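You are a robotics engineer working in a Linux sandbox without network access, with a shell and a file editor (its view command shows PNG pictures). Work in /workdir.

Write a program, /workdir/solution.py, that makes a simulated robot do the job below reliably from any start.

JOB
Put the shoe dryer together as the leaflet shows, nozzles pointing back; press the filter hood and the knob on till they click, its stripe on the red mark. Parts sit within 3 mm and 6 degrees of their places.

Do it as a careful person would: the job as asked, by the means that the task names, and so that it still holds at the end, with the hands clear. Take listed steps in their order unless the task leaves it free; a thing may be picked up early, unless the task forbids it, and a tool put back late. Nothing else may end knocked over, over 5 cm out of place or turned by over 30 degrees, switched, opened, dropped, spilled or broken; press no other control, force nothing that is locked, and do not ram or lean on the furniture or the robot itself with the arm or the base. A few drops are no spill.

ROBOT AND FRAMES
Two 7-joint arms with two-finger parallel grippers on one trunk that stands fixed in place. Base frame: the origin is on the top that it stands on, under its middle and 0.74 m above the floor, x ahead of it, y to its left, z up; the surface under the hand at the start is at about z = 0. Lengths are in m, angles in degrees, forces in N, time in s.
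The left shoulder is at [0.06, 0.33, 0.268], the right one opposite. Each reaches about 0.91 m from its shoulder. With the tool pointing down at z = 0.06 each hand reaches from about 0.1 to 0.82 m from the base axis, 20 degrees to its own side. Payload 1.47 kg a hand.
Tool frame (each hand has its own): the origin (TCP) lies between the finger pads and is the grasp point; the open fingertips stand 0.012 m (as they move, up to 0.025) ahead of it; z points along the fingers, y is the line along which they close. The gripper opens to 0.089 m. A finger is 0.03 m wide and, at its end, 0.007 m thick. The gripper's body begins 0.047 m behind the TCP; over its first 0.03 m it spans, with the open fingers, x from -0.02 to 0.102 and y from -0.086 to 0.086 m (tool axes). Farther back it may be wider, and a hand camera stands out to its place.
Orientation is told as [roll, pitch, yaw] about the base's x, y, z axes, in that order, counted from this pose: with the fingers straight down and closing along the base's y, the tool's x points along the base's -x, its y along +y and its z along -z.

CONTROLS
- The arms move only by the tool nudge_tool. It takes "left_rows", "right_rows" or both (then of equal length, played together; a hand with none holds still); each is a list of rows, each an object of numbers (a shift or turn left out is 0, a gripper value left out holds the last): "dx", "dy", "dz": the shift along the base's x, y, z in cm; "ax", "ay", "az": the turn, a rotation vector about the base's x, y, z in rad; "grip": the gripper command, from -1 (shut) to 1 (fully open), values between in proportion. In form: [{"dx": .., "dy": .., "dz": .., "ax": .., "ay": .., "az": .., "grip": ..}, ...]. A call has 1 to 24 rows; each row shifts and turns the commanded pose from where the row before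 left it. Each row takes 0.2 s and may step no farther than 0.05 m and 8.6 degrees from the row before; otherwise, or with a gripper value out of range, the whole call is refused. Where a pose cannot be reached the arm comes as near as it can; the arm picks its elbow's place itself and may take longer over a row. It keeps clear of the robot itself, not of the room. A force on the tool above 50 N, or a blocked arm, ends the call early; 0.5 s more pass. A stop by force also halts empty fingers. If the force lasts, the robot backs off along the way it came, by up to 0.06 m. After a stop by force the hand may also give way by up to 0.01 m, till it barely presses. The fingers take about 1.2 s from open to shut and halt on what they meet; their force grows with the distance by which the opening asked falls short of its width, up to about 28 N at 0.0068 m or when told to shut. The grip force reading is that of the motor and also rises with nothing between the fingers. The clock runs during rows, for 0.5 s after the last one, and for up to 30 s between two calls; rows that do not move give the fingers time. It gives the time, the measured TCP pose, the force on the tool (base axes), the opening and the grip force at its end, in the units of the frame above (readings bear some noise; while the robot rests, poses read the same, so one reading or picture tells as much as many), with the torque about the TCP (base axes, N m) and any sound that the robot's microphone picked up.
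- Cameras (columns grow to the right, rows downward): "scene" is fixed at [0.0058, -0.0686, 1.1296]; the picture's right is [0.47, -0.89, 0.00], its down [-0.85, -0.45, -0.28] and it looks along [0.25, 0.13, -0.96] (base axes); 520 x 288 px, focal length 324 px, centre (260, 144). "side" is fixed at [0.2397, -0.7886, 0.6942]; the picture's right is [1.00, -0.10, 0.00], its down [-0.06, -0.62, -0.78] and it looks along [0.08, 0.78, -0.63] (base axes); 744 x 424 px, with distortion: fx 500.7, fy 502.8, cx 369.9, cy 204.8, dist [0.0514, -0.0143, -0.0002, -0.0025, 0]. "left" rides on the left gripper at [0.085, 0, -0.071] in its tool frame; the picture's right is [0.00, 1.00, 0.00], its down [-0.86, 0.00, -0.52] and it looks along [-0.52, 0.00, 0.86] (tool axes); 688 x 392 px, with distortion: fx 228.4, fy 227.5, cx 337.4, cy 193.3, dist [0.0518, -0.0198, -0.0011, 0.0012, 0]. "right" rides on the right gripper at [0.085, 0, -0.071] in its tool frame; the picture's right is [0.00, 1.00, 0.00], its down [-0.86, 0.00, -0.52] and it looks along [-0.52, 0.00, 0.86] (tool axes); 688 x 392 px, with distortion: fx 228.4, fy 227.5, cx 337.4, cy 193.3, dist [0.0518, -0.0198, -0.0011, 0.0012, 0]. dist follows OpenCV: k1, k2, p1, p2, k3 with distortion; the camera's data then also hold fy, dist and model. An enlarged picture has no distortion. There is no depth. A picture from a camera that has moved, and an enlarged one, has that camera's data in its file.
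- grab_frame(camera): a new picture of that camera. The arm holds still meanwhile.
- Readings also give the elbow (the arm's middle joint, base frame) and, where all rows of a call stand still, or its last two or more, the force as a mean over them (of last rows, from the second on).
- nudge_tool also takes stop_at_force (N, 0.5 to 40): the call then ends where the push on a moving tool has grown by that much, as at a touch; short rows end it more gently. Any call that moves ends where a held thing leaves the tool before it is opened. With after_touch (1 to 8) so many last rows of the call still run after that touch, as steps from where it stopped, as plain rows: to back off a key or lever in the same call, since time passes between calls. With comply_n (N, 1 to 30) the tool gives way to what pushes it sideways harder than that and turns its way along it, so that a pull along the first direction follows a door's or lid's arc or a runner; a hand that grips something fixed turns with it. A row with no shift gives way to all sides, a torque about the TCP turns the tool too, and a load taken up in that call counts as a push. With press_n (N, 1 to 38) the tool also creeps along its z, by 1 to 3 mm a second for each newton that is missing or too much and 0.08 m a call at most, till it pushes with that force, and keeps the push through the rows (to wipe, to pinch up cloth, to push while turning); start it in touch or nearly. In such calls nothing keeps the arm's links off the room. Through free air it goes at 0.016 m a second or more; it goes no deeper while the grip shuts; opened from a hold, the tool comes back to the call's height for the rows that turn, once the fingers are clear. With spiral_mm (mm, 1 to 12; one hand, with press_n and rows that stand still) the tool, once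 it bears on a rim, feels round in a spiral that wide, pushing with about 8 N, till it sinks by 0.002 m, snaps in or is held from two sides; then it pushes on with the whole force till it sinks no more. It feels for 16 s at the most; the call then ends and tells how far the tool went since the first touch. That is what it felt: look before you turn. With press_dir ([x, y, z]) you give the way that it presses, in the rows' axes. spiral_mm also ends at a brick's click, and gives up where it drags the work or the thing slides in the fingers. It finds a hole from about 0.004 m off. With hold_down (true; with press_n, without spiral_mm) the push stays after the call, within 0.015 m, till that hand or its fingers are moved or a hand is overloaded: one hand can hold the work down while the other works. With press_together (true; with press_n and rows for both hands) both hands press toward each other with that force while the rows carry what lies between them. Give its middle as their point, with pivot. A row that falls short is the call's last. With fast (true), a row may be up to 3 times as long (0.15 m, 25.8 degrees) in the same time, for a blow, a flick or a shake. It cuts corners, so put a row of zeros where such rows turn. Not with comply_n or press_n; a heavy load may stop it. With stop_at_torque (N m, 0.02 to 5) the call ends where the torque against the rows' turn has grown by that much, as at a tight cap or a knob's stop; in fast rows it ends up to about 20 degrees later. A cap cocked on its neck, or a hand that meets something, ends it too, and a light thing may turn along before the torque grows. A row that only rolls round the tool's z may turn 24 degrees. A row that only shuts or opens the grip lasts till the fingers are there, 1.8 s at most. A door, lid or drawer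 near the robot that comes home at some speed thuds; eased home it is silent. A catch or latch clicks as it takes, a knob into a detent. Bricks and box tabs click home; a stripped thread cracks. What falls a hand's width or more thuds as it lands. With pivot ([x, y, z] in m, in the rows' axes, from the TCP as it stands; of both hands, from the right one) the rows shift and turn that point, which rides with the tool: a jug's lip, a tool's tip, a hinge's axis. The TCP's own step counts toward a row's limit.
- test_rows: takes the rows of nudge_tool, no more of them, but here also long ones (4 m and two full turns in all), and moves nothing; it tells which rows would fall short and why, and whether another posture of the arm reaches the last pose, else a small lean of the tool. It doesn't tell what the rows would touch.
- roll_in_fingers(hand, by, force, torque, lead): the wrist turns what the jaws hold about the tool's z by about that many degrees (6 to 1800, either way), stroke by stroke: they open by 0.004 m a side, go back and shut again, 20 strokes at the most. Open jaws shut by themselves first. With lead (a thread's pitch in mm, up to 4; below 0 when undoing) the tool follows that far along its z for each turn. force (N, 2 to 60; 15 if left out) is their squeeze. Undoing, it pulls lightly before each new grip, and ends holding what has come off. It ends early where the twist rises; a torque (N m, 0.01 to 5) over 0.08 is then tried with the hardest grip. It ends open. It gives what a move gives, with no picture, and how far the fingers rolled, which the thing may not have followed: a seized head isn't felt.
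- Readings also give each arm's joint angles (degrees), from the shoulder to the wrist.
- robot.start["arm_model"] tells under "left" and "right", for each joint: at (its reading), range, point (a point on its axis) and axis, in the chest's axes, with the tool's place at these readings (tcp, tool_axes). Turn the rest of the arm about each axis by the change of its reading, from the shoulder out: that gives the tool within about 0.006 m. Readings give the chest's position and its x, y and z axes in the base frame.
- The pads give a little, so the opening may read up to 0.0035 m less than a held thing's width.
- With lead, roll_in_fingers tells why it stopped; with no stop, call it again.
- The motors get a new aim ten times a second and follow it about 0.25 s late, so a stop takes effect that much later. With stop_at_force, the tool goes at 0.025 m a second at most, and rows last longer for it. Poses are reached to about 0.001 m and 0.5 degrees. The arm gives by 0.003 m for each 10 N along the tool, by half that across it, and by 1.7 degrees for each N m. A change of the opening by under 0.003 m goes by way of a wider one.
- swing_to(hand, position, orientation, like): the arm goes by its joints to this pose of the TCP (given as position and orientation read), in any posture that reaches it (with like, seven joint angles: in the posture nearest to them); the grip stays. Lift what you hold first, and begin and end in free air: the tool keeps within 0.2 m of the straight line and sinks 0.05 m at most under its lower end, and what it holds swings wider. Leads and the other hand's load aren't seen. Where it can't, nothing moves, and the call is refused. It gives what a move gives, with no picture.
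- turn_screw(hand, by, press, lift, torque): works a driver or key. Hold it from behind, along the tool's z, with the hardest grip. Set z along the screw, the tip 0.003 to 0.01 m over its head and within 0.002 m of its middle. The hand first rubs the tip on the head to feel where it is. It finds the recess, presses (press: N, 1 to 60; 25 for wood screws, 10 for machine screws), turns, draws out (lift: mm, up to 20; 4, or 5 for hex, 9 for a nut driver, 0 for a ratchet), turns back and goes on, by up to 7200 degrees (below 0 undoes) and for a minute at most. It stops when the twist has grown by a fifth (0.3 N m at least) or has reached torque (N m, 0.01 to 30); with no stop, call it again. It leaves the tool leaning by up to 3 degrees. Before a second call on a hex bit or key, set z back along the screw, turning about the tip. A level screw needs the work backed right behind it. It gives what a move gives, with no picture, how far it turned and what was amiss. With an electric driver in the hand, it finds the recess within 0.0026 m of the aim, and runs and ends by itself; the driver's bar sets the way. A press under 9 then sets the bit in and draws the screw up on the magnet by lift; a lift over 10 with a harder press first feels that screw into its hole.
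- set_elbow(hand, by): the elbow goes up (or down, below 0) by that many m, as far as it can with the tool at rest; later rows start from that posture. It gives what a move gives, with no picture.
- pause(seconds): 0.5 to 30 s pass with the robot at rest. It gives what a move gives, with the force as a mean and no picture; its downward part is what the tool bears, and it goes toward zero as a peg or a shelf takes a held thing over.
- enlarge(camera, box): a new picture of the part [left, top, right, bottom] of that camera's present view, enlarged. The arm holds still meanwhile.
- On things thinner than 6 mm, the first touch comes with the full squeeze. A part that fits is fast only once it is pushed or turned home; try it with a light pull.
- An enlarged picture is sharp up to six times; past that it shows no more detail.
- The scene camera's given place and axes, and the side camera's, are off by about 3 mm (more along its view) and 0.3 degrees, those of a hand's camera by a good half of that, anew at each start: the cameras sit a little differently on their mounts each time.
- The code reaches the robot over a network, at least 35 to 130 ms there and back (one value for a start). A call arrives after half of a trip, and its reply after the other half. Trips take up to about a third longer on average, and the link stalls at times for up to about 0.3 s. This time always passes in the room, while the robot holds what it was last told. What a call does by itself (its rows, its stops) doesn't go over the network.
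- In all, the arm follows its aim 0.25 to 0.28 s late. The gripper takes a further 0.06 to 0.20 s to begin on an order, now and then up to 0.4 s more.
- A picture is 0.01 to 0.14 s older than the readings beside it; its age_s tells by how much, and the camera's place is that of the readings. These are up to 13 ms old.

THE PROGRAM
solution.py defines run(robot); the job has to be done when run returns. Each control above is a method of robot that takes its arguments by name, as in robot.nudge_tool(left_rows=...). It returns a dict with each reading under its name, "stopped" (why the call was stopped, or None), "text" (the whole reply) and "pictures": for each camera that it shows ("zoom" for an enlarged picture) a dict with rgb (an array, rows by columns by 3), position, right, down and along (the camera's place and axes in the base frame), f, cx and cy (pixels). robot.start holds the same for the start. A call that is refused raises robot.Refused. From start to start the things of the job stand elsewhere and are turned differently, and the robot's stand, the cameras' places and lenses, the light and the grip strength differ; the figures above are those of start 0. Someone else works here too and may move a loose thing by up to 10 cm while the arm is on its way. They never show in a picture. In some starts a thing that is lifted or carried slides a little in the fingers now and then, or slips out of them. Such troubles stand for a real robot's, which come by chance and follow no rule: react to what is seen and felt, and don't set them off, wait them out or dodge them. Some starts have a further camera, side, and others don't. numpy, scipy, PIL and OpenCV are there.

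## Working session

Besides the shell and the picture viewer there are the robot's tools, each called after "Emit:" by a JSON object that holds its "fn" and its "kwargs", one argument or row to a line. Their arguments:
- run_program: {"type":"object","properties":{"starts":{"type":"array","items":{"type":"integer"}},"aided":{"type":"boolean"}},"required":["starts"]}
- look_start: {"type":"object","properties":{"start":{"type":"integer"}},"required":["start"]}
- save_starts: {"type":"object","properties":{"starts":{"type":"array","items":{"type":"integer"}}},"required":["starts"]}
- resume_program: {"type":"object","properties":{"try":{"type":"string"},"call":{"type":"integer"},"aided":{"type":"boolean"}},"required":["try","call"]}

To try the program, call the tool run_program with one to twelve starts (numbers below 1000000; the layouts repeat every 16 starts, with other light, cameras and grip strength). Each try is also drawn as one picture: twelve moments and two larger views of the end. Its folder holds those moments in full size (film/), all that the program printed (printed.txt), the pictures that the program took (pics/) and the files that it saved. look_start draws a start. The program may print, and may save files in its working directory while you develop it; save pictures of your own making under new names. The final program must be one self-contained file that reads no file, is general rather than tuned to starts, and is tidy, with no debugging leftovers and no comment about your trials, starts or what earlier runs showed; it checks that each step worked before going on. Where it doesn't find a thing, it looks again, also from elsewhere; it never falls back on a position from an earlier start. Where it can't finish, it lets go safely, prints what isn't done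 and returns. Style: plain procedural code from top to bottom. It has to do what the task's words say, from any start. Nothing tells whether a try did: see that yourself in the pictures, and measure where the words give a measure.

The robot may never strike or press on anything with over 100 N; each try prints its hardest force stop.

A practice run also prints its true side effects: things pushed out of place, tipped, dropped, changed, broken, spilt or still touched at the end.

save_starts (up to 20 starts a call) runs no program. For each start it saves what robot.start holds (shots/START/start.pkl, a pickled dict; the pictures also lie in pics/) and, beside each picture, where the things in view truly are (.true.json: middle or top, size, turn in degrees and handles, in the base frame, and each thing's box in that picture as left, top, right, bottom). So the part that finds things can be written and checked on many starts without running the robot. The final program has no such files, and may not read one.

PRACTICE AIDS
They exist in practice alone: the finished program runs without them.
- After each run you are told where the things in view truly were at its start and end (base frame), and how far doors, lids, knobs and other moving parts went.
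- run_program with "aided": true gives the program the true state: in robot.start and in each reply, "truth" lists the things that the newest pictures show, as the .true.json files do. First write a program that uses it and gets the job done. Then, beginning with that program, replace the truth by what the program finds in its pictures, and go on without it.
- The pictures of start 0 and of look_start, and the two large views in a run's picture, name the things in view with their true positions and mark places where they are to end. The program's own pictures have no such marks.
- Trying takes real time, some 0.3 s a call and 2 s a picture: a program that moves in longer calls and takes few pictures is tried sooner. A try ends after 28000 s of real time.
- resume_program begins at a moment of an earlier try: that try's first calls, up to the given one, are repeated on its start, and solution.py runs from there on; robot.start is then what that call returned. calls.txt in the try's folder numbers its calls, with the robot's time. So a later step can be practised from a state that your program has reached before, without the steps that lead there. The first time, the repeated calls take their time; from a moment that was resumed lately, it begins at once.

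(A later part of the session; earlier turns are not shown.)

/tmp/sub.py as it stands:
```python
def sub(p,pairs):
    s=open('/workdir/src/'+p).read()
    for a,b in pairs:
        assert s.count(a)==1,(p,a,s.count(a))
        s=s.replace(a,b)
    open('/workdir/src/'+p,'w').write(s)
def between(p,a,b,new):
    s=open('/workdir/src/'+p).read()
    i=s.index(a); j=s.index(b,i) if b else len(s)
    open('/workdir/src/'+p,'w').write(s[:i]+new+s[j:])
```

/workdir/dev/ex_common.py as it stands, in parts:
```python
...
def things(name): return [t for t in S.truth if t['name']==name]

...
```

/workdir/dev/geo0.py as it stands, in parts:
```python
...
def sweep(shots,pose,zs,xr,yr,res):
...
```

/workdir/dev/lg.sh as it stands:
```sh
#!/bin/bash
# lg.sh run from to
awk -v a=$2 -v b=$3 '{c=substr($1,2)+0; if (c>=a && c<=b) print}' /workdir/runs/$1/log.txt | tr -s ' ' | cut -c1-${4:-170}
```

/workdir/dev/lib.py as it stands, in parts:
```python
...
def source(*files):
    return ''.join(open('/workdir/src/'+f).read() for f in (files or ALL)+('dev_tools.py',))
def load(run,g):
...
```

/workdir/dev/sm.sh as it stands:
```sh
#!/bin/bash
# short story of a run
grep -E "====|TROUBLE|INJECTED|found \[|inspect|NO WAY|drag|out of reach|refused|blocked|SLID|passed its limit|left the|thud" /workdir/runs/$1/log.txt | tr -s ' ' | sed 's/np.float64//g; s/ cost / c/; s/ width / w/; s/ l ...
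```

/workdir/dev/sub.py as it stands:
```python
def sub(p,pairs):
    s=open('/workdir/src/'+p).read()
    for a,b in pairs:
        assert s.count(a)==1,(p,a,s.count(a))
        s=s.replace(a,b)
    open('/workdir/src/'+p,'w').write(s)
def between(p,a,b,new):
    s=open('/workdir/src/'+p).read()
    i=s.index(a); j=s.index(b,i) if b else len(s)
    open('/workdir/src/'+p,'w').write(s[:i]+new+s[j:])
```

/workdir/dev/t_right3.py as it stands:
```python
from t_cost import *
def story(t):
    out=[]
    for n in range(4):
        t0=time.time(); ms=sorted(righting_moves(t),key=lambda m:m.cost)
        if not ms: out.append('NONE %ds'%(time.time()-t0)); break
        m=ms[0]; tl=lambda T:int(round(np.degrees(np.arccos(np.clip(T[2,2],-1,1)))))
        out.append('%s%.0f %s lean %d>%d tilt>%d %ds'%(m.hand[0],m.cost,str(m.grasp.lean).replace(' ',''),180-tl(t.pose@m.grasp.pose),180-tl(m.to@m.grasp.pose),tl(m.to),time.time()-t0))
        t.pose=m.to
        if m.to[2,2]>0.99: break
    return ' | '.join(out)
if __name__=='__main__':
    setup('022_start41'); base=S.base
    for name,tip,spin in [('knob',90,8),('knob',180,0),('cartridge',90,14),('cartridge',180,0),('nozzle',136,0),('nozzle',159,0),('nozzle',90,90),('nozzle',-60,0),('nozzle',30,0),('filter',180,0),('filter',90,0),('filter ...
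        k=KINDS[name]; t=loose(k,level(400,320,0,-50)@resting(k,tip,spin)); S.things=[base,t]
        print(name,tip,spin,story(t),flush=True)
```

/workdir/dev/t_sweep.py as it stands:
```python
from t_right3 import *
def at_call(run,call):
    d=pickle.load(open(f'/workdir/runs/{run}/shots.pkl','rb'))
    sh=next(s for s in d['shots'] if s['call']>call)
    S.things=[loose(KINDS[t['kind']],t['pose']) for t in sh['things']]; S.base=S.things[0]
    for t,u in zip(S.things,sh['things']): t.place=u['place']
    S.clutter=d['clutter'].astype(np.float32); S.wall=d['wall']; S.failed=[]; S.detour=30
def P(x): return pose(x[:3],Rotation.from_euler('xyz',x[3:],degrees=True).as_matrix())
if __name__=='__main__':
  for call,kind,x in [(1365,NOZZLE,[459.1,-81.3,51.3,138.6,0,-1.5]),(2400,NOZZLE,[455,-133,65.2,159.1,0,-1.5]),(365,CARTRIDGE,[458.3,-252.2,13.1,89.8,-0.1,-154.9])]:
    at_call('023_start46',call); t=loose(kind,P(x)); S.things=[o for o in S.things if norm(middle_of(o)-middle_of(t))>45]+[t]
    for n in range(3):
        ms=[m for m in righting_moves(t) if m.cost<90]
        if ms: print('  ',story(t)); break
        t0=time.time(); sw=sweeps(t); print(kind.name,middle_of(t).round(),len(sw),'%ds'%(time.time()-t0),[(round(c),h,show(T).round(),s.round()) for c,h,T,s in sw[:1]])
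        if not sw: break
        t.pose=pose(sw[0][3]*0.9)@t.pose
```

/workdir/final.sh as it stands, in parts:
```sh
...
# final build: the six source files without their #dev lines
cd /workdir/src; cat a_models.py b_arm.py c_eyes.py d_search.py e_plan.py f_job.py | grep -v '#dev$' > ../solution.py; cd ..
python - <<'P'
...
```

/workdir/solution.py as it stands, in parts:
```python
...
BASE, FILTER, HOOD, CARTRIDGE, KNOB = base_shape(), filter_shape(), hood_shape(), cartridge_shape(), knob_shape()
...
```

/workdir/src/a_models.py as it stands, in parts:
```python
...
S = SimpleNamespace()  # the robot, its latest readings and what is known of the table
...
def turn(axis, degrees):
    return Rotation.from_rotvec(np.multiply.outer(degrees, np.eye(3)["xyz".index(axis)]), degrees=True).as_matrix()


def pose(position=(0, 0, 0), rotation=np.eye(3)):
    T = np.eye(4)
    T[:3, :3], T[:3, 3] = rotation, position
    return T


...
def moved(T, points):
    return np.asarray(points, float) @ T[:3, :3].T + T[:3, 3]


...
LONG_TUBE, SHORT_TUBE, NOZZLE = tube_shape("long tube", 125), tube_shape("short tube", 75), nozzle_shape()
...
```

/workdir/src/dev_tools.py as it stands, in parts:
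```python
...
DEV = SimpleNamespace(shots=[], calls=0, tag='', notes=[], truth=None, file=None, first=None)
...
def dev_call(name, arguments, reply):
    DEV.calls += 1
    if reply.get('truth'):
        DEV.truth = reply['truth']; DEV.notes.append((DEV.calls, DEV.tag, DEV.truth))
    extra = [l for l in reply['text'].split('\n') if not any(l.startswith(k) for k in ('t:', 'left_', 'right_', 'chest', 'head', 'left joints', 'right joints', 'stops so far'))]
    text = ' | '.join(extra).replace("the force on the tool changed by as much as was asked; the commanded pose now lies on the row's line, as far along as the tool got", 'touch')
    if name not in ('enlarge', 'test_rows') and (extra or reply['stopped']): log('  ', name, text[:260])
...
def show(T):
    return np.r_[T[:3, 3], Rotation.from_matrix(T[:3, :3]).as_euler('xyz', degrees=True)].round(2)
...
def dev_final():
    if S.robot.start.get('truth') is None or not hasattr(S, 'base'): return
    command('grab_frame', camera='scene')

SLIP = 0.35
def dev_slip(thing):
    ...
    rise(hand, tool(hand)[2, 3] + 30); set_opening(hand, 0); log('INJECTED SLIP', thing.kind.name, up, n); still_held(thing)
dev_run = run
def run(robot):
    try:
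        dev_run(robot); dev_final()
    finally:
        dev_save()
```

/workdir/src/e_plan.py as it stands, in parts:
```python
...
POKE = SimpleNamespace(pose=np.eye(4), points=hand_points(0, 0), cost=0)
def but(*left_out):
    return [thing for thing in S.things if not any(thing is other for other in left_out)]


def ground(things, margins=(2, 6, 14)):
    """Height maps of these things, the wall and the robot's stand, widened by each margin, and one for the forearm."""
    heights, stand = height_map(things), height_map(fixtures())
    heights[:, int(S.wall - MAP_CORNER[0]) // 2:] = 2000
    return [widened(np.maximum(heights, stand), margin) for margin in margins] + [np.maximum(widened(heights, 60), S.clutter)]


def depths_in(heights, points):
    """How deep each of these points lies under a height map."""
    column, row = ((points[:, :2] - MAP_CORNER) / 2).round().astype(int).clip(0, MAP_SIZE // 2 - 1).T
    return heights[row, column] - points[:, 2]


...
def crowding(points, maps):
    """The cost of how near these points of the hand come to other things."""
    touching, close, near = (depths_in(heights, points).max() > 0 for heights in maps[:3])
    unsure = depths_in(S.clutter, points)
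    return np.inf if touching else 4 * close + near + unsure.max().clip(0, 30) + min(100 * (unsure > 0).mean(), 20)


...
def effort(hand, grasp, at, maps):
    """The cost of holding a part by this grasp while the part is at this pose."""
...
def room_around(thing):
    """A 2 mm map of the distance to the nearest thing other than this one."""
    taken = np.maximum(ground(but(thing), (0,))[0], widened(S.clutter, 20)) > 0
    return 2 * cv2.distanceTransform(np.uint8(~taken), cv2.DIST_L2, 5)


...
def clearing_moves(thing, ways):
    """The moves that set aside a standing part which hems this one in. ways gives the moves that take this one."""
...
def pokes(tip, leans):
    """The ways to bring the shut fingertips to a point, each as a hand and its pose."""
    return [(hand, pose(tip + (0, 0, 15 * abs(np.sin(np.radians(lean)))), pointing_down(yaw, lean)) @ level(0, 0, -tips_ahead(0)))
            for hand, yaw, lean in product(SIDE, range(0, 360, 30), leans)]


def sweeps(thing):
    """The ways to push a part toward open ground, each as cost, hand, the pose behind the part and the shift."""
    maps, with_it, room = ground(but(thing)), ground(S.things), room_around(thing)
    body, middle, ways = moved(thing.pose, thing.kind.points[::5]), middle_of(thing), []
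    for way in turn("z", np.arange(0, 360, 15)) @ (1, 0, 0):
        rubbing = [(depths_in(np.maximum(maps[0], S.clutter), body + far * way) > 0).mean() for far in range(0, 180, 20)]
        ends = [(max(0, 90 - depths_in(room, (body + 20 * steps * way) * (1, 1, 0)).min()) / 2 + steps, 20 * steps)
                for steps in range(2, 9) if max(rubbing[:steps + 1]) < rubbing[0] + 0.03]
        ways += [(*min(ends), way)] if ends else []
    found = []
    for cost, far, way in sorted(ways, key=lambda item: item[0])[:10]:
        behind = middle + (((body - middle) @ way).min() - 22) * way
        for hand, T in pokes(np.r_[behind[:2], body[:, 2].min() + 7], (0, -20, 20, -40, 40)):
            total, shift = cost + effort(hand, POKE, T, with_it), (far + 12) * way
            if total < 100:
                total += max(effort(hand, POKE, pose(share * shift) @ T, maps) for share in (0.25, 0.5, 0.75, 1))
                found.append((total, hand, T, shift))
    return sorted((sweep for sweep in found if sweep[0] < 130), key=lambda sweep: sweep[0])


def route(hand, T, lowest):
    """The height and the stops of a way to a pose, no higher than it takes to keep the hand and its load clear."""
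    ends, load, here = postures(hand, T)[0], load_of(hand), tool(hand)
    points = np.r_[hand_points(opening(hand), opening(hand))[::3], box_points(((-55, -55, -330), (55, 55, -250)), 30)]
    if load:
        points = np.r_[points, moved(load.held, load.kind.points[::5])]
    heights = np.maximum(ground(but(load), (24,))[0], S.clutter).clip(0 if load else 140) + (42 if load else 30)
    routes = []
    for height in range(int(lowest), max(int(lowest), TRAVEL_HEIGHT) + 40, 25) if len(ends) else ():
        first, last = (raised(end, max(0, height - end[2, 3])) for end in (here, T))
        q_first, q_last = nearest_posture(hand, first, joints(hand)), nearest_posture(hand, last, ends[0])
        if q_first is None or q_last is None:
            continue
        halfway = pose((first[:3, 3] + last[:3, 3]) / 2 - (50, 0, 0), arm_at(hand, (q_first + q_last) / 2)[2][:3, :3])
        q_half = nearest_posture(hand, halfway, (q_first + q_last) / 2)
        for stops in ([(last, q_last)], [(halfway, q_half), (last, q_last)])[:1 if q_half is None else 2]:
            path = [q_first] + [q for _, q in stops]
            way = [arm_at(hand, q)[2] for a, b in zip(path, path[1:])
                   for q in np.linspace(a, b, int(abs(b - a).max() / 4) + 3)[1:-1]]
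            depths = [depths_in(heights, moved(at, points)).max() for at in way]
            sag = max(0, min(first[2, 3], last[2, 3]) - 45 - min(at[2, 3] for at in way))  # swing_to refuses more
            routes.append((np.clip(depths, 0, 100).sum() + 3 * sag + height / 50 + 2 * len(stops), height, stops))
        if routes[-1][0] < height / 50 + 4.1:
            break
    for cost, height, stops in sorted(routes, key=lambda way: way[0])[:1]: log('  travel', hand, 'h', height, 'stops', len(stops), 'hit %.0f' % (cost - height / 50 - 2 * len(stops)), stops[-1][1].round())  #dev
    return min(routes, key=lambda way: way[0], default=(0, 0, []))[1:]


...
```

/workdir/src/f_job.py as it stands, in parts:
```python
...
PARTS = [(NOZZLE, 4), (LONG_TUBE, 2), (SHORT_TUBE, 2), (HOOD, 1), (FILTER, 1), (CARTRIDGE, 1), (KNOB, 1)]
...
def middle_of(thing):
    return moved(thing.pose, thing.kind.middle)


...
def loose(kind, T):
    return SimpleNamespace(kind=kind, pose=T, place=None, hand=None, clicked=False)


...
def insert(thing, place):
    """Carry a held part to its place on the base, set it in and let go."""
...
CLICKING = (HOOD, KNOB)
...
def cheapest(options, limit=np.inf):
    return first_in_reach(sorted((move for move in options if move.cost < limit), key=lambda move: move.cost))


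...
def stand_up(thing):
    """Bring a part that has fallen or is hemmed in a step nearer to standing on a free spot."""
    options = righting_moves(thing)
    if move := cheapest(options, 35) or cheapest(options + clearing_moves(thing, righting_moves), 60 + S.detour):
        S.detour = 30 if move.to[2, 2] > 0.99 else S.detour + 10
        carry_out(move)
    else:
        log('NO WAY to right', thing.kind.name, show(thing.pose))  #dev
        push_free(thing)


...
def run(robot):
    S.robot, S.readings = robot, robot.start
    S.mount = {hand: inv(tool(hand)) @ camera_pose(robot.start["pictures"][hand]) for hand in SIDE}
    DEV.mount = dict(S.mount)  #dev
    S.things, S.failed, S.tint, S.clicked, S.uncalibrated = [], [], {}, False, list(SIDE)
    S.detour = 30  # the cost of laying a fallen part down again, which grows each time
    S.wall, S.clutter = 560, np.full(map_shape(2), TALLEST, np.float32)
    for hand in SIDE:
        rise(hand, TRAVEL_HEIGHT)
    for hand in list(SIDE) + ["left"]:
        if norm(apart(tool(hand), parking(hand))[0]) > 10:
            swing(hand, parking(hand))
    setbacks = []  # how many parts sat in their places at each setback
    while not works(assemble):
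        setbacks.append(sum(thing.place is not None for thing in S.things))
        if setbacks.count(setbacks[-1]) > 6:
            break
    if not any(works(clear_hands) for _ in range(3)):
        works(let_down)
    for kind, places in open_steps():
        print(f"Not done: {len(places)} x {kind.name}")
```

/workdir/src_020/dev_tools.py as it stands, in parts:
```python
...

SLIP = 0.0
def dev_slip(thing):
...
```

```bash
cd /workdir/dev; python - <<'E'
from sub import *
between('e_plan.py','def sweeps(thing):','def route(','''def sweeps(thing):
    """The ways to push a part toward open ground, each as cost, hand, the pose behind the part and the shift."""
    maps, with_it, room = ground(but(thing)), ground(S.things), room_around(thing)
    body, middle, found = moved(thing.pose, thing.kind.points[::5]), middle_of(thing), []
    for way, behind in product(turn("z", np.arange(0, 360, 15)) @ (1, 0, 0), (22, 44)):
        rubbing = [(depths_in(np.maximum(maps[0], S.clutter), body + far * way) > 0).mean() for far in range(0, 180, 20)]
        ends = [(max(0, 90 - depths_in(room, (body + 20 * steps * way) * (1, 1, 0)).min()) / 2 + steps, 20 * steps)
                for steps in range(2, 9) if max(rubbing[:steps + 1]) < rubbing[0] + 0.03]
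        cost, far = min(ends, default=(np.inf, 0))
        tip = np.r_[(middle + (((body - middle) @ way).min() - behind) * way)[:2], body[:, 2].min() + 7]
        for hand, T in pokes(tip, (0, -15, 15, -35, 35)) if ends else ():
            total, shift = cost + behind / 10 + effort(hand, POKE, T, with_it), (far + behind - 12) * way
            if total < min((sweep[0] for sweep in found), default=100) + 15:
                total += max(effort(hand, POKE, pose(share * shift) @ T, maps) for share in (0.25, 0.5, 0.75, 1))
                found.append((total, hand, T, shift))
    return sorted((sweep for sweep in found if sweep[0] < 130), key=lambda sweep: sweep[0])


''')
sub('f_job.py',[('''    S.detour = 30  # the cost''','''    S.detour = 35  # the cost'''),
('cheapest(options, 35) or cheapest(options + clearing_moves(thing, righting_moves), 60 + S.detour):','cheapest(options, 40) or cheapest(options + clearing_moves(thing, righting_moves), 55 + S.detour):'),
('S.detour = 30 if move','S.detour = 35 if move')])
E
sed -i 's/S.detour=30/S.detour=35/' t_*.py; python t_sweep.py 2>&1 | sed 's/array//g' | cut -c1-220
```

```text
nozzle [ 458. -125.   33.] 8 1s [(74, 'right', ([ 465., -217.,   36.,  180.,   35.,  -60.]), ([ 0., 50.,  0.]))]
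nozzle [458. -80.  33.] 0 0s []
nozzle [ 454. -167.   33.] 6 1s [(60, 'right', ([ 461., -255.,   36.,  180.,   35.,  -60.]), ([ 0., 50.,  0.]))]
nozzle [ 454. -122.   33.] 6 1s [(120, 'right', ([ 460., -198.,   35.,  180.,   15.,   -0.]), ([ 0., 50.,  0.]))]
nozzle [454. -77.  33.] 0 0s []
cartridge [ 450. -234.   13.] 7 1s [(54, 'right', ([ 450., -190.,   32.,  180.,    0.,  180.]), ([ -0., -50.,   0.]))]
   r42 (269,-75,4,0,13) lean 15>15 tilt>90 1s | r10 (89,60,8,0,11) lean 30>60 tilt>0 1s
```

```bash
cd /workdir/dev; python - <<'E'
from sub import *
between('e_plan.py','def sweeps(thing):','def route(','''def sweeps(thing):
    """The ways to push a part toward open ground, each as cost, hand, the pose behind the part and the shift."""
    maps, with_it, room = ground(but(thing)), ground(S.things), room_around(thing)
    body, middle, found = moved(thing.pose, thing.kind.points[::5]), middle_of(thing), []
    for R in turn("z", np.arange(0, 360, 15)):
        way, best = R[:, 0], min((sweep[0] for sweep in found), default=130)
        rubbing = [(depths_in(np.maximum(maps[0], S.clutter), body + far * way) > 0).mean() for far in range(0, 220, 20)]
        ends = [(0.7 * max(0, 80 - depths_in(room, (body + far * way) * (1, 1, 0)).min()) + far / 20, far)
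                for far in range(40, 220, 20) if max(rubbing[:far // 20 + 1]) < rubbing[0] + 0.03]
        for (cost, far), behind, aside in product(sorted(ends)[:4:3], (22, 44), (0, -16, 16)):
            tip = np.r_[middle[:2], body[:, 2].min() + 7] + R @ (((body - middle) @ way).min() - behind, aside, 0)
            for hand, T in pokes(tip, (0, -15, 15, -35, 35)):
                total, shift = cost + behind / 10 + abs(aside) / 3 + effort(hand, POKE, T, with_it), (far + behind - 12) * way
                if total < best + 10:
                    total += max(effort(hand, POKE, pose(share * shift) @ T, maps) for share in (0.25, 0.5, 0.75, 1))
                    found.append((total, hand, T, shift))
    return sorted((sweep for sweep in found if sweep[0] < 140), key=lambda sweep: sweep[0])


''')
E
python t_sweep.py 2>&1 | sed 's/array//g' | cut -c1-220
```

```text
nozzle [ 458. -125.   33.] 44 3s [(72, 'right', ([ 474., -205.,   32.,  180.,    0.,  -90.]), ([ 0., 50.,  0.]))]
nozzle [458. -80.  33.] 0 2s []
nozzle [ 454. -167.   33.] 52 4s [(69, 'right', ([ 457., -258.,   36.,  180.,   35.,  -60.]), ([13., 48.,  0.]))]
nozzle [ 466. -124.   33.] 102 4s [(61, 'right', ([ 482., -221.,   32.,  180.,    0.,   90.]), ([ 0., 72.,  0.]))]
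nozzle [466. -59.  33.] 0 3s []
cartridge [ 450. -234.   13.] 55 4s [(44, 'right', ([ 460., -188.,   35.,  180.,  -15.,  180.]), ([  49., -184.,    0.]))]
   r39 (89,90,0,0,13) lean 0>0 tilt>90 1s | r11 (89,60,8,0,11) lean 30>60 tilt>0 1s
```

```bash
cat > /tmp/dbg.py <<'E'
import sys; sys.path.insert(0,'/workdir/dev')
from t_sweep import *
for call,kind,x in [(2400,NOZZLE,[455,-133,65.2,159.1,0,-1.5]),(1365,NOZZLE,[459.1,-81.3,51.3,138.6,0,-1.5])]:
    at_call('023_start46',call); thing=t=loose(kind,P(x)); S.things=[o for o in S.things if norm(middle_of(o)-middle_of(t))>45]+[t]
    maps, with_it, room = ground(but(thing)), ground(S.things), room_around(thing)
    body, middle = moved(thing.pose, thing.kind.points[::5]), middle_of(thing)
    for a in (270,285):
      R=turn('z',a); way=R[:,0]
      print(np.round([(depths_in(np.maximum(maps[0], S.clutter), body + far * way) > 0).mean()*100 for far in range(0, 220, 20)]),[int(depths_in(room, (body + far * way) * (1, 1, 0)).min()) for far in range(0,220,20)])
      Q=[]
      for behind,aside in product((22,44),(0,-16,16)):
        tip = np.r_[middle[:2], body[:, 2].min() + 7] + R @ (((body - middle) @ way).min() - behind, aside, 0)
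        for hand,T in pokes(tip, (0, -15, 15, -35, 35)):
            pts=moved(T,POKE.points); d=depths_in(with_it[0],pts)
            Q.append((round(float(min(999,effort(hand,POKE,T,with_it)))),round(float(d.max())),hand[0],behind,aside,show(T).round(),pts[d.argmax()].round(), round(float(min(999,crowding(pts,with_it)))),[round(float(min(999,effort(hand,POKE,pose(f*way)@T,maps)))) for f in (50,100,150)] if d.max()<0 else ''))
      print(a,*sorted(Q,key=lambda r:r[:2])[:1])
E
cd /workdir/dev; python /tmp/dbg.py | sed 's/array//g' | cut -c1-260
```

```text
[3. 3. 3. 0. 0. 0. 0. 0. 0. 0. 0.] [2, 2, 2, 2, 4, 6, 7, 14, 27, 42, 50]
270 (38, -8, 'l', 44, 16, ([476., -63.,  35., 180.,  15.,  30.]), ([483., -59.,   8.]), 37, [38, 38, 37])
[3. 0. 0. 0. 0. 0. 0. 0. 0. 0. 0.] [2, 8, 12, 18, 24, 24, 18, 14, 10, 4, 9]
285 (47, -8, 'l', 22, 16, ([ 461.,  -80.,   36., -180.,  -35., -150.]), ([460., -81.,   8.]), 45, [999, 54, 999])
[0. 0. 0. 0. 0. 0. 0. 0. 0. 0. 0.] [6, 6, 6, 6, 6, 6, 8, 10, 10, 12, 23]
270 (53, -8, 'l', 44, 16, ([486., -12.,  36., 180.,  35.,  30.]), ([485., -13.,   8.]), 50, [54, 53, 54])
[0. 0. 0. 0. 0. 0. 0. 0. 0. 0. 0.] [6, 10, 16, 22, 24, 20, 14, 10, 4, 0, 0]
285 (999, 16, 'l', 22, 16, ([466., -40.,  36., 180.,  35.,  -0.]), ([468., -61.,  52.]), 999, '')
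```

```bash
cd /workdir/dev; python - <<'E'
from sub import *
between('e_plan.py','def sweeps(thing):','def route(','''def sweeps(thing):
    """The ways to push a part toward open ground, each as cost, hand, the pose behind the part and the shift."""
    maps, with_it, room = ground(but(thing)), ground(S.things), room_around(thing)
    body, middle, found = moved(thing.pose, thing.kind.points[::5]), middle_of(thing), []
    lengths, blocked = np.arange(0, 220, 20), np.maximum(maps[0], S.clutter)
    for R in turn("z", np.arange(0, 360, 15)):
        way = R[:, 0]
        rubbing = np.maximum.accumulate([(depths_in(blocked, body + far * way) > 0).mean() for far in lengths])
        gaps = np.array([depths_in(room, (body + far * way) * (1, 1, 0)).min() for far in lengths])
        ends = [(1.5 * max(0, 70 - gap) + far / 20, far) for far, gap, rubs in zip(lengths, gaps, rubbing)
                if gap > gaps[0] + 10 and rubs < rubbing[0] + 0.03]
        for (cost, far), behind, aside in product(sorted(ends)[:4:3], (22, 44), (0, -16, 16)):
            tip = np.r_[middle[:2], body[:, 2].min() + 7] + R @ (((body - middle) @ way).min() - behind, aside, 0)
            shift = (far + behind - 12) * way
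            for hand, T in pokes(tip, (0, -15, 15, -35, 35)):
                efforts = [effort(hand, POKE, T, with_it)]
                if efforts[0] < 70:
                    efforts += [effort(hand, POKE, pose(share * shift) @ T, maps) for share in (0.25, 0.5, 0.75, 1)]
                if max(efforts) < 70:
                    found.append((cost + max(efforts) + behind / 10 + abs(aside) / 3, hand, T, shift))
    return sorted(found, key=lambda sweep: sweep[0])


''')
E
python t_sweep.py 2>&1 | sed 's/array//g' | cut -c1-220
```

```text
nozzle [ 458. -125.   33.] 2 2s [(140, 'right', ([486., -34.,  36., 180.,  35.,  30.]), ([  -0., -210.,    0.]))]
   r62 (90,90,4,-4,19) lean 49>60 tilt>30 2s | l3 (90,0,4,0,35) lean 30>0 tilt>0 2s
nozzle [ 454. -167.   33.] 55 3s [(88, 'right', ([476., -63.,  35., 180.,  15.,  30.]), ([  -0., -232.,    0.]))]
   r55 (270,-150,0,0,40) lean 9>14 tilt>136 3s | r61 (90,90,0,0,26) lean 46>60 tilt>30 2s | l3 (90,0,4,0,35) lean 30>0 tilt>0 2s
cartridge [ 450. -234.   13.] 66 3s [(50, 'right', ([ 460., -188.,   35.,  180.,  -15.,  180.]), ([  49., -184.,    0.]))]
   r39 (89,90,0,0,13) lean 0>0 tilt>90 1s | r11 (89,60,8,0,11) lean 30>60 tilt>0 1s
```

```bash
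cd /workdir/dev; python - <<'E'
from sub import *
sub('f_job.py',[('''    setbacks = []  # how''','''    dev_preload()  #dev
    setbacks = []  # how''')])
sub('dev_tools.py',[('SLIP = 0.35','SLIP = 0.0'),
('''    DEV.calls += 1
''','''    DEV.calls += 1
    if DEV.calls > LIMIT: raise DevStop()
'''),
('''        dev_run(robot); dev_final()
''','''        dev_run(robot); dev_final()
    except DevStop:
        print('stopped by the dev limit')
'''),
('''dev_run = run
''','''LIMIT, PRELOAD = 2600, None
class DevStop(BaseException): pass
def dev_preload():
    if not PRELOAD: return
    kinds = {k.name: k for k in [BASE] + [k for k, _ in PARTS]}
    S.things = [loose(kinds[n], np.array(T)) for n, T, p in PRELOAD['things']]; S.base = S.things[0]
    for t, (n, T, p) in zip(S.things, PRELOAD['things']):
        t.place = None if p is None else np.array(p); t.clicked = p is not None and t.kind in CLICKING
    S.mount = {h: np.array(m) for h, m in PRELOAD['mount'].items()}; S.uncalibrated = []
dev_run = run
''')])
E
cat > pre.py <<'E'
import sys,pickle
run,call,limit=sys.argv[1],int(sys.argv[2]),int(sys.argv[3])
d=pickle.load(open(f'/workdir/runs/{run}/shots.pkl','rb'))
sh=next(s for s in d['shots'] if s['call']>call)
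P=dict(things=[(t['kind'],t['pose'].tolist(),None if t['place'] is None else t['place'].tolist()) for t in sh['things']],mount={h:m.tolist() for h,m in d['mount'].items()})
open('/workdir/solution.py','a').write(f'\nLIMIT, PRELOAD = {limit}, {P!r}\n')
print(sh['call'],sh['tag'],[(t['kind'],t['place'] is not None) for t in sh['things']])
E
cd ..; ./b.sh 2>/dev/null; python dev/pre.py 023_start47 333 420; sed -n 331,336p runs/023_start47/calls.txt
```

```text
ok 0.29
340 survey [('base', False), ('filter hood', True), ('filter', True), ('cartridge', True), ('nozzle', False), ('nozzle', False), ('nozzle', False), ('nozzle', False), ('long tube', False), ('long tube', False), ('short tube', False), ('short tube', False)]
331 627.1 s nudge_tool
332 628.7 s nudge_tool
333 630.9 s nudge_tool
334 633.0 s nudge_tool
335 637.5 s swing_to
336 638.8 s pause
```

Emit:
{"fn": "resume_program", "kwargs": {
  "try": "023_start47",
  "call": 333,
  "aided": true
}}

```text
start 47: the program crashed; ended at 631 s after 0 calls; force stops 0; side effects: none; picture: runs/024_start47/film.png
truly, at the start (base frame, m): shoe dryer base middle [0.35, 0.095, 0.038], turned -90.0 degrees; short air tube middle [0.415, 0.374, 0.045], turned 166.0 degrees; shoe nozzle middle [0.482, 0.234, 0.043], turned -15.0 degrees; long air tube middle [0.486, 0.055, 0.07], turned 74.0 degrees; shoe nozzle middle [0.152, 0.17, 0.043], turned 77.0 degrees; long air tube middle [0.542, -0.166, 0.07], turned 30.0 degrees; shoe nozzle middle [0.152, 0.018, 0.043], turned -66.0 degrees; short air tube middle [0.456, -0.164, 0.045], turned -53.0 degrees; shoe nozzle middle [0.312, -0.181, 0.043], turned 4.0 degrees; air filter middle [0.244, 0.357, 0.01], turned 41.0 degrees; scent cartridge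 middle [0.405, -0.227, 0.02], turned -137.0 degrees; filter hood middle [0.207, 0.571, 0.013], turned 156.0 degrees; timer knob middle [0.374, -0.287, 0.009], turned 11.0 degrees; leaflet middle [0.638, 0.118, 0.133], turned -88.0 degrees; new brush middle [0.41, -0.415, 0.063], turned 0.0 degrees; wheel cradle middle [0.41, -0.415, 0.013], turned -90.0 degrees
truly, at the end (base frame, m): shoe dryer base middle [0.35, 0.095, 0.038], turned -90.0 degrees; short air tube middle [0.415, 0.374, 0.045], turned 166.0 degrees; shoe nozzle middle [0.524, 0.469, 0.043], turned -135.0 degrees; long air tube middle [0.486, 0.055, 0.07], turned 74.0 degrees; shoe nozzle middle [0.152, 0.17, 0.043], turned 77.0 degrees; long air tube middle [0.542, -0.166, 0.07], turned 30.0 degrees; shoe nozzle middle [0.152, 0.018, 0.043], turned -66.0 degrees; short air tube middle [0.456, -0.164, 0.045], turned -53.0 degrees; shoe nozzle middle [0.312, -0.181, 0.043], turned 4.0 degrees; air filter middle [0.308, 0.183, 0.066], turned -90.0 degrees; scent cartridge middle [0.308, 0.083, 0.076], turned 17.0 degrees; filter hood middle [0.308, 0.183, 0.069], turned -90.0 degrees; timer knob middle [0.4, -0.143, 0.009], turned 22.0 degrees; leaflet middle [0.638, 0.118, 0.133], turned -88.0 degrees; new brush middle [0.41, -0.415, 0.063], turned 0.0 degrees; wheel cradle middle [0.41, -0.415, 0.013], turned -90.0 degrees
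Traceback (most recent call last):
  File "solution.py", line 1693, in run
    dev_run(robot); dev_final()
    ~~~~~~~^^^^^^^
  File "solution.py", line 1597, in run
    S.mount = {hand: inv(tool(hand)) @ camera_pose(robot.start["pictures"][hand]) for hand in SIDE}
                                                   ~~~~~~~~~~~~~~~~~~~~~~~^^^^^^
KeyError: 'left'
```

```bash
cd /workdir/dev; python - <<'E'
from sub import *
sub('dev_tools.py',[('''    try:
        dev_run(robot); dev_final()
''','''    if PRELOAD:
        robot.start['pictures'] = {c: robot.grab_frame(camera=c)['pictures'][c] for c in ('left', 'right', 'scene')}
    try:
        dev_run(robot); dev_final()
''')])
E
cd ..; ./b.sh 2>/dev/null; python dev/pre.py 023_start47 333 420 | cut -c1-60
```

```text
ok 0.53
340 survey [('base', False), ('filter hood', True), ('filter
```

Emit:
{"fn": "resume_program", "kwargs": {
  "try": "023_start47",
  "call": 333,
  "aided": true
}}

```text
start 47: the program ran to its end; ended at 1396 s after 424 calls; force stops 0; side effects: none; picture: runs/025_start47/film.png
truly, at the start (base frame, m): shoe dryer base middle [0.35, 0.095, 0.038], turned -90.0 degrees; short air tube middle [0.415, 0.374, 0.045], turned 166.0 degrees; shoe nozzle middle [0.482, 0.234, 0.043], turned -15.0 degrees; long air tube middle [0.486, 0.055, 0.07], turned 74.0 degrees; shoe nozzle middle [0.152, 0.17, 0.043], turned 77.0 degrees; long air tube middle [0.542, -0.166, 0.07], turned 30.0 degrees; shoe nozzle middle [0.152, 0.018, 0.043], turned -66.0 degrees; short air tube middle [0.456, -0.164, 0.045], turned -53.0 degrees; shoe nozzle middle [0.312, -0.181, 0.043], turned 4.0 degrees; air filter middle [0.244, 0.357, 0.01], turned 41.0 degrees; scent cartridge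 middle [0.405, -0.227, 0.02], turned -137.0 degrees; filter hood middle [0.207, 0.571, 0.013], turned 156.0 degrees; timer knob middle [0.374, -0.287, 0.009], turned 11.0 degrees; leaflet middle [0.638, 0.118, 0.133], turned -88.0 degrees; new brush middle [0.41, -0.415, 0.063], turned 0.0 degrees; wheel cradle middle [0.41, -0.415, 0.013], turned -90.0 degrees
truly, at the end (base frame, m): shoe dryer base middle [0.35, 0.095, 0.038], turned -90.0 degrees; short air tube middle [0.415, 0.374, 0.045], turned 166.0 degrees; shoe nozzle middle [0.524, 0.469, 0.043], turned -135.0 degrees; long air tube middle [0.486, 0.055, 0.07], turned 74.0 degrees; shoe nozzle middle [0.152, 0.17, 0.043], turned 77.0 degrees; long air tube middle [0.542, -0.166, 0.07], turned 30.0 degrees; shoe nozzle middle [0.152, 0.018, 0.043], turned -66.0 degrees; short air tube middle [0.456, -0.164, 0.045], turned -53.0 degrees; shoe nozzle middle [0.312, -0.181, 0.043], turned 4.0 degrees; scent cartridge middle [0.308, 0.083, 0.076], turned 17.0 degrees; filter hood middle [0.308, 0.183, 0.069], turned -90.0 degrees; timer knob middle [0.561, -0.296, 0.016], turned 120.0 degrees; new brush middle [0.41, -0.415, 0.063], turned 0.0 degrees; wheel cradle middle [0.41, -0.415, 0.013], turned -90.0 degrees; worn brush middle [0.285, -0.606, 0.095], turned -90.0 degrees; leaflet middle [0.638, 0.118, 0.133], turned -88.0 degrees
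stopped by the dev limit
```

```bash
cd /workdir; dev/sm.sh 025_start47 0 99999 150 | grep -v "inspect"; dev/lg.sh 025_start47 110 150 150 | grep -v travel
```

```text
[71 765s] found [ 400.3 -143. 18.7 -179.9 1.7 18.1] E(0 0 1|-4 tilt180)
[73 765s] ==== knob right c73.67 l(225, -180, 4, 0, 15) w32 VIA [ 400.3 -143. ] [ 560. -296. 17.8 -180. 0. -150. ]
[93 821s] held -0.04 0.0 0.17 SLID [ -2.4 -0. -4.7 0. -17.2 -0. ] 31.6 E(-5 1 -4|1 tilt180)
[123 869s] found [ 562.6 -296.7 18.6 178.9 0.4 14.4] E(0 0 1|165 tilt180)
[127 886s] ==== knob left c70.07 l(225, 150, 11, 0, 9) w32 VIA [ 562.6 -296.7] [ 551.1 -296. 15.9 -90. 45. -90. ]
[183 983s] found [ 550.1 -299.3 16.3 90.1 -43.2 87.3] E(0 0 0|0 tilt90)
[185 983s] ==== knob right c55.03 l(46, 90, 0, 0, 14) w32.0 VIA [ 550.1 -299.3] [ 552.3 -300.4 15.9 90. -43.2 120. ]
[235 1071s] found [ 552.2 -300.1 16.1 90.8 -41. 119. ] E(0 0 0|-1 tilt90)
[237 1071s] ==== knob right c65.05 l(229, -90, 0, 0, 15) w32.0 VIA [ 552.2 -300.1] [ 552.3 -300.4 15.9 90. -41. 120. ]
[287 1165s] found [ 551.8 -300.9 16.1 90.4 -42.1 120. ] E(0 0 0|-1 tilt90)
[289 1165s] ==== knob right c75.03 l(47, 90, 0, 0, 14) w32.0 VIA [ 551.8 -300.9] [ 552.3 -300.4 15.9 90. -42.1 120. ]
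[339 1251s] found [ 552. -299.8 16.6 91.5 -43.9 118.6] E(0 0 0|-1 tilt90)
[341 1251s] ==== knob right c85.07 l(46, 90, 0, 0, 15) w32.0 VIA [ 552. -299.7] [ 552.3 -300.4 15.9 90. -43.9 120. ]
[387 1336s] found [ 552. -298.3 16.2 90.9 -43.3 119. ] E(0 0 0|-1 tilt90)
[389 1336s] ==== knob right c95.07 l(46, 90, 0, 0, 14) w32.0 VIA [ 552. -298.3] [ 552.3 -300.4 15.9 90. -43.3 120. ]
[114 854s] view right 6.9
[123 869s] inspect knob [ 560. -296. 8.9] 3 0.84 [(0.84, 178), (0.84, 178), (0.74, 4), (0.74, 4), (0.5, 68)]
[123 869s] found [ 562.6 -296.7 18.6 178.9 0.4 14.4] E(0 0 1|165 tilt180)
[127 886s] ==== knob left cost 70.07 lean (225, 150, 11, 0, 9) width 32 final False [ 562.6 -296.7] [ 551.1 -296. 15.9 -90. 45. -90. ]
[134 900s] look -0.0 [0.1 0.3] 0.74 122 roomy True E(0 0 1|165 tilt180)
[140 909s] closed 34.7 27.8 [ 0.1 -0.5 -0. 0. -0. 0. ] 0.51 E(0 0 1|165 tilt180)
[148 926s] held 0.75 0.65 0.56 34.7 E(-1 0 1|-179 tilt90)
```

```bash
cd /workdir; ls; ls src dev; wc -l src/*.py; cat b.sh final.sh
```

```text
b.sh
build.sh
dev
final.sh
final_021.py
pics
runs
shots
solution.py
src
src_014
src_017
src_020
start0
dev:
base_par.pkl
base_par2.pkl
base_par4.pkl
ev.py
ex1.py
ex2.py
ex3.py
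ex4.py
ex_common.py
fall_23.pkl
fall_25.pkl
g_base.py
g_base2.py
g_base3.py
g_base4.py
g_base5.py
g_noz.py
g_noz0.py
g_parts.py
geo.py
geo0.py
ik.py
lg.sh
lib.py
mont.py
noz_par.pkl
pre.py
sm.sh
sub.py
t_branch.py
t_cal.py
t_close.py
t_clut.py
t_clut2.py
t_cost.py
t_fall.py
t_fing.py
t_flip.py
t_held.py
t_knob.py
t_mount.py
t_mount2.py
t_notes.py
t_plan.py
t_plan2.py
t_pose.py
t_post.py
t_reach.py
t_right.py
t_right2.py
t_right3.py
t_search.py
t_sweep.py
v.py
v1.py

src:
a_models.py
b_arm.py
c_eyes.py
d_search.py
dev_tools.py
e_plan.py
f_job.py
x_drop.py
x_reach.py
x_survey.py
  278 src/a_models.py
  137 src/b_arm.py
  175 src/c_eyes.py
  148 src/d_search.py
   83 src/dev_tools.py
  260 src/e_plan.py
  618 src/f_job.py
   55 src/x_drop.py
   20 src/x_reach.py
   16 src/x_survey.py
 1790 total
#!/bin/bash
cd /workdir; ./build.sh a_models.py b_arm.py c_eyes.py d_search.py e_plan.py f_job.py; python -m pyflakes solution.py 2>/dev/null | head
#!/bin/bash
# final build: the six source files without their #dev lines
cd /workdir/src; cat a_models.py b_arm.py c_eyes.py d_search.py e_plan.py f_job.py | grep -v '#dev$' > ../solution.py; cd ..
python - <<'P'
import re
s=open('/workdir/solution.py').read()
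s=s.replace('except S.robot.Refused as refusal:','except S.robot.Refused:')
s=re.sub(r'\n{4,}','\n\n\n',s).rstrip('\n')+'\n'
open('/workdir/solution.py','w').write(s)
P
python -m pyflakes solution.py; python -c "import solution"; wc solution.py; awk 'length>130' solution.py | wc -l; grep -n -i "dev\b\|DEV\.\|log(" solution.py | grep -v np.log
```

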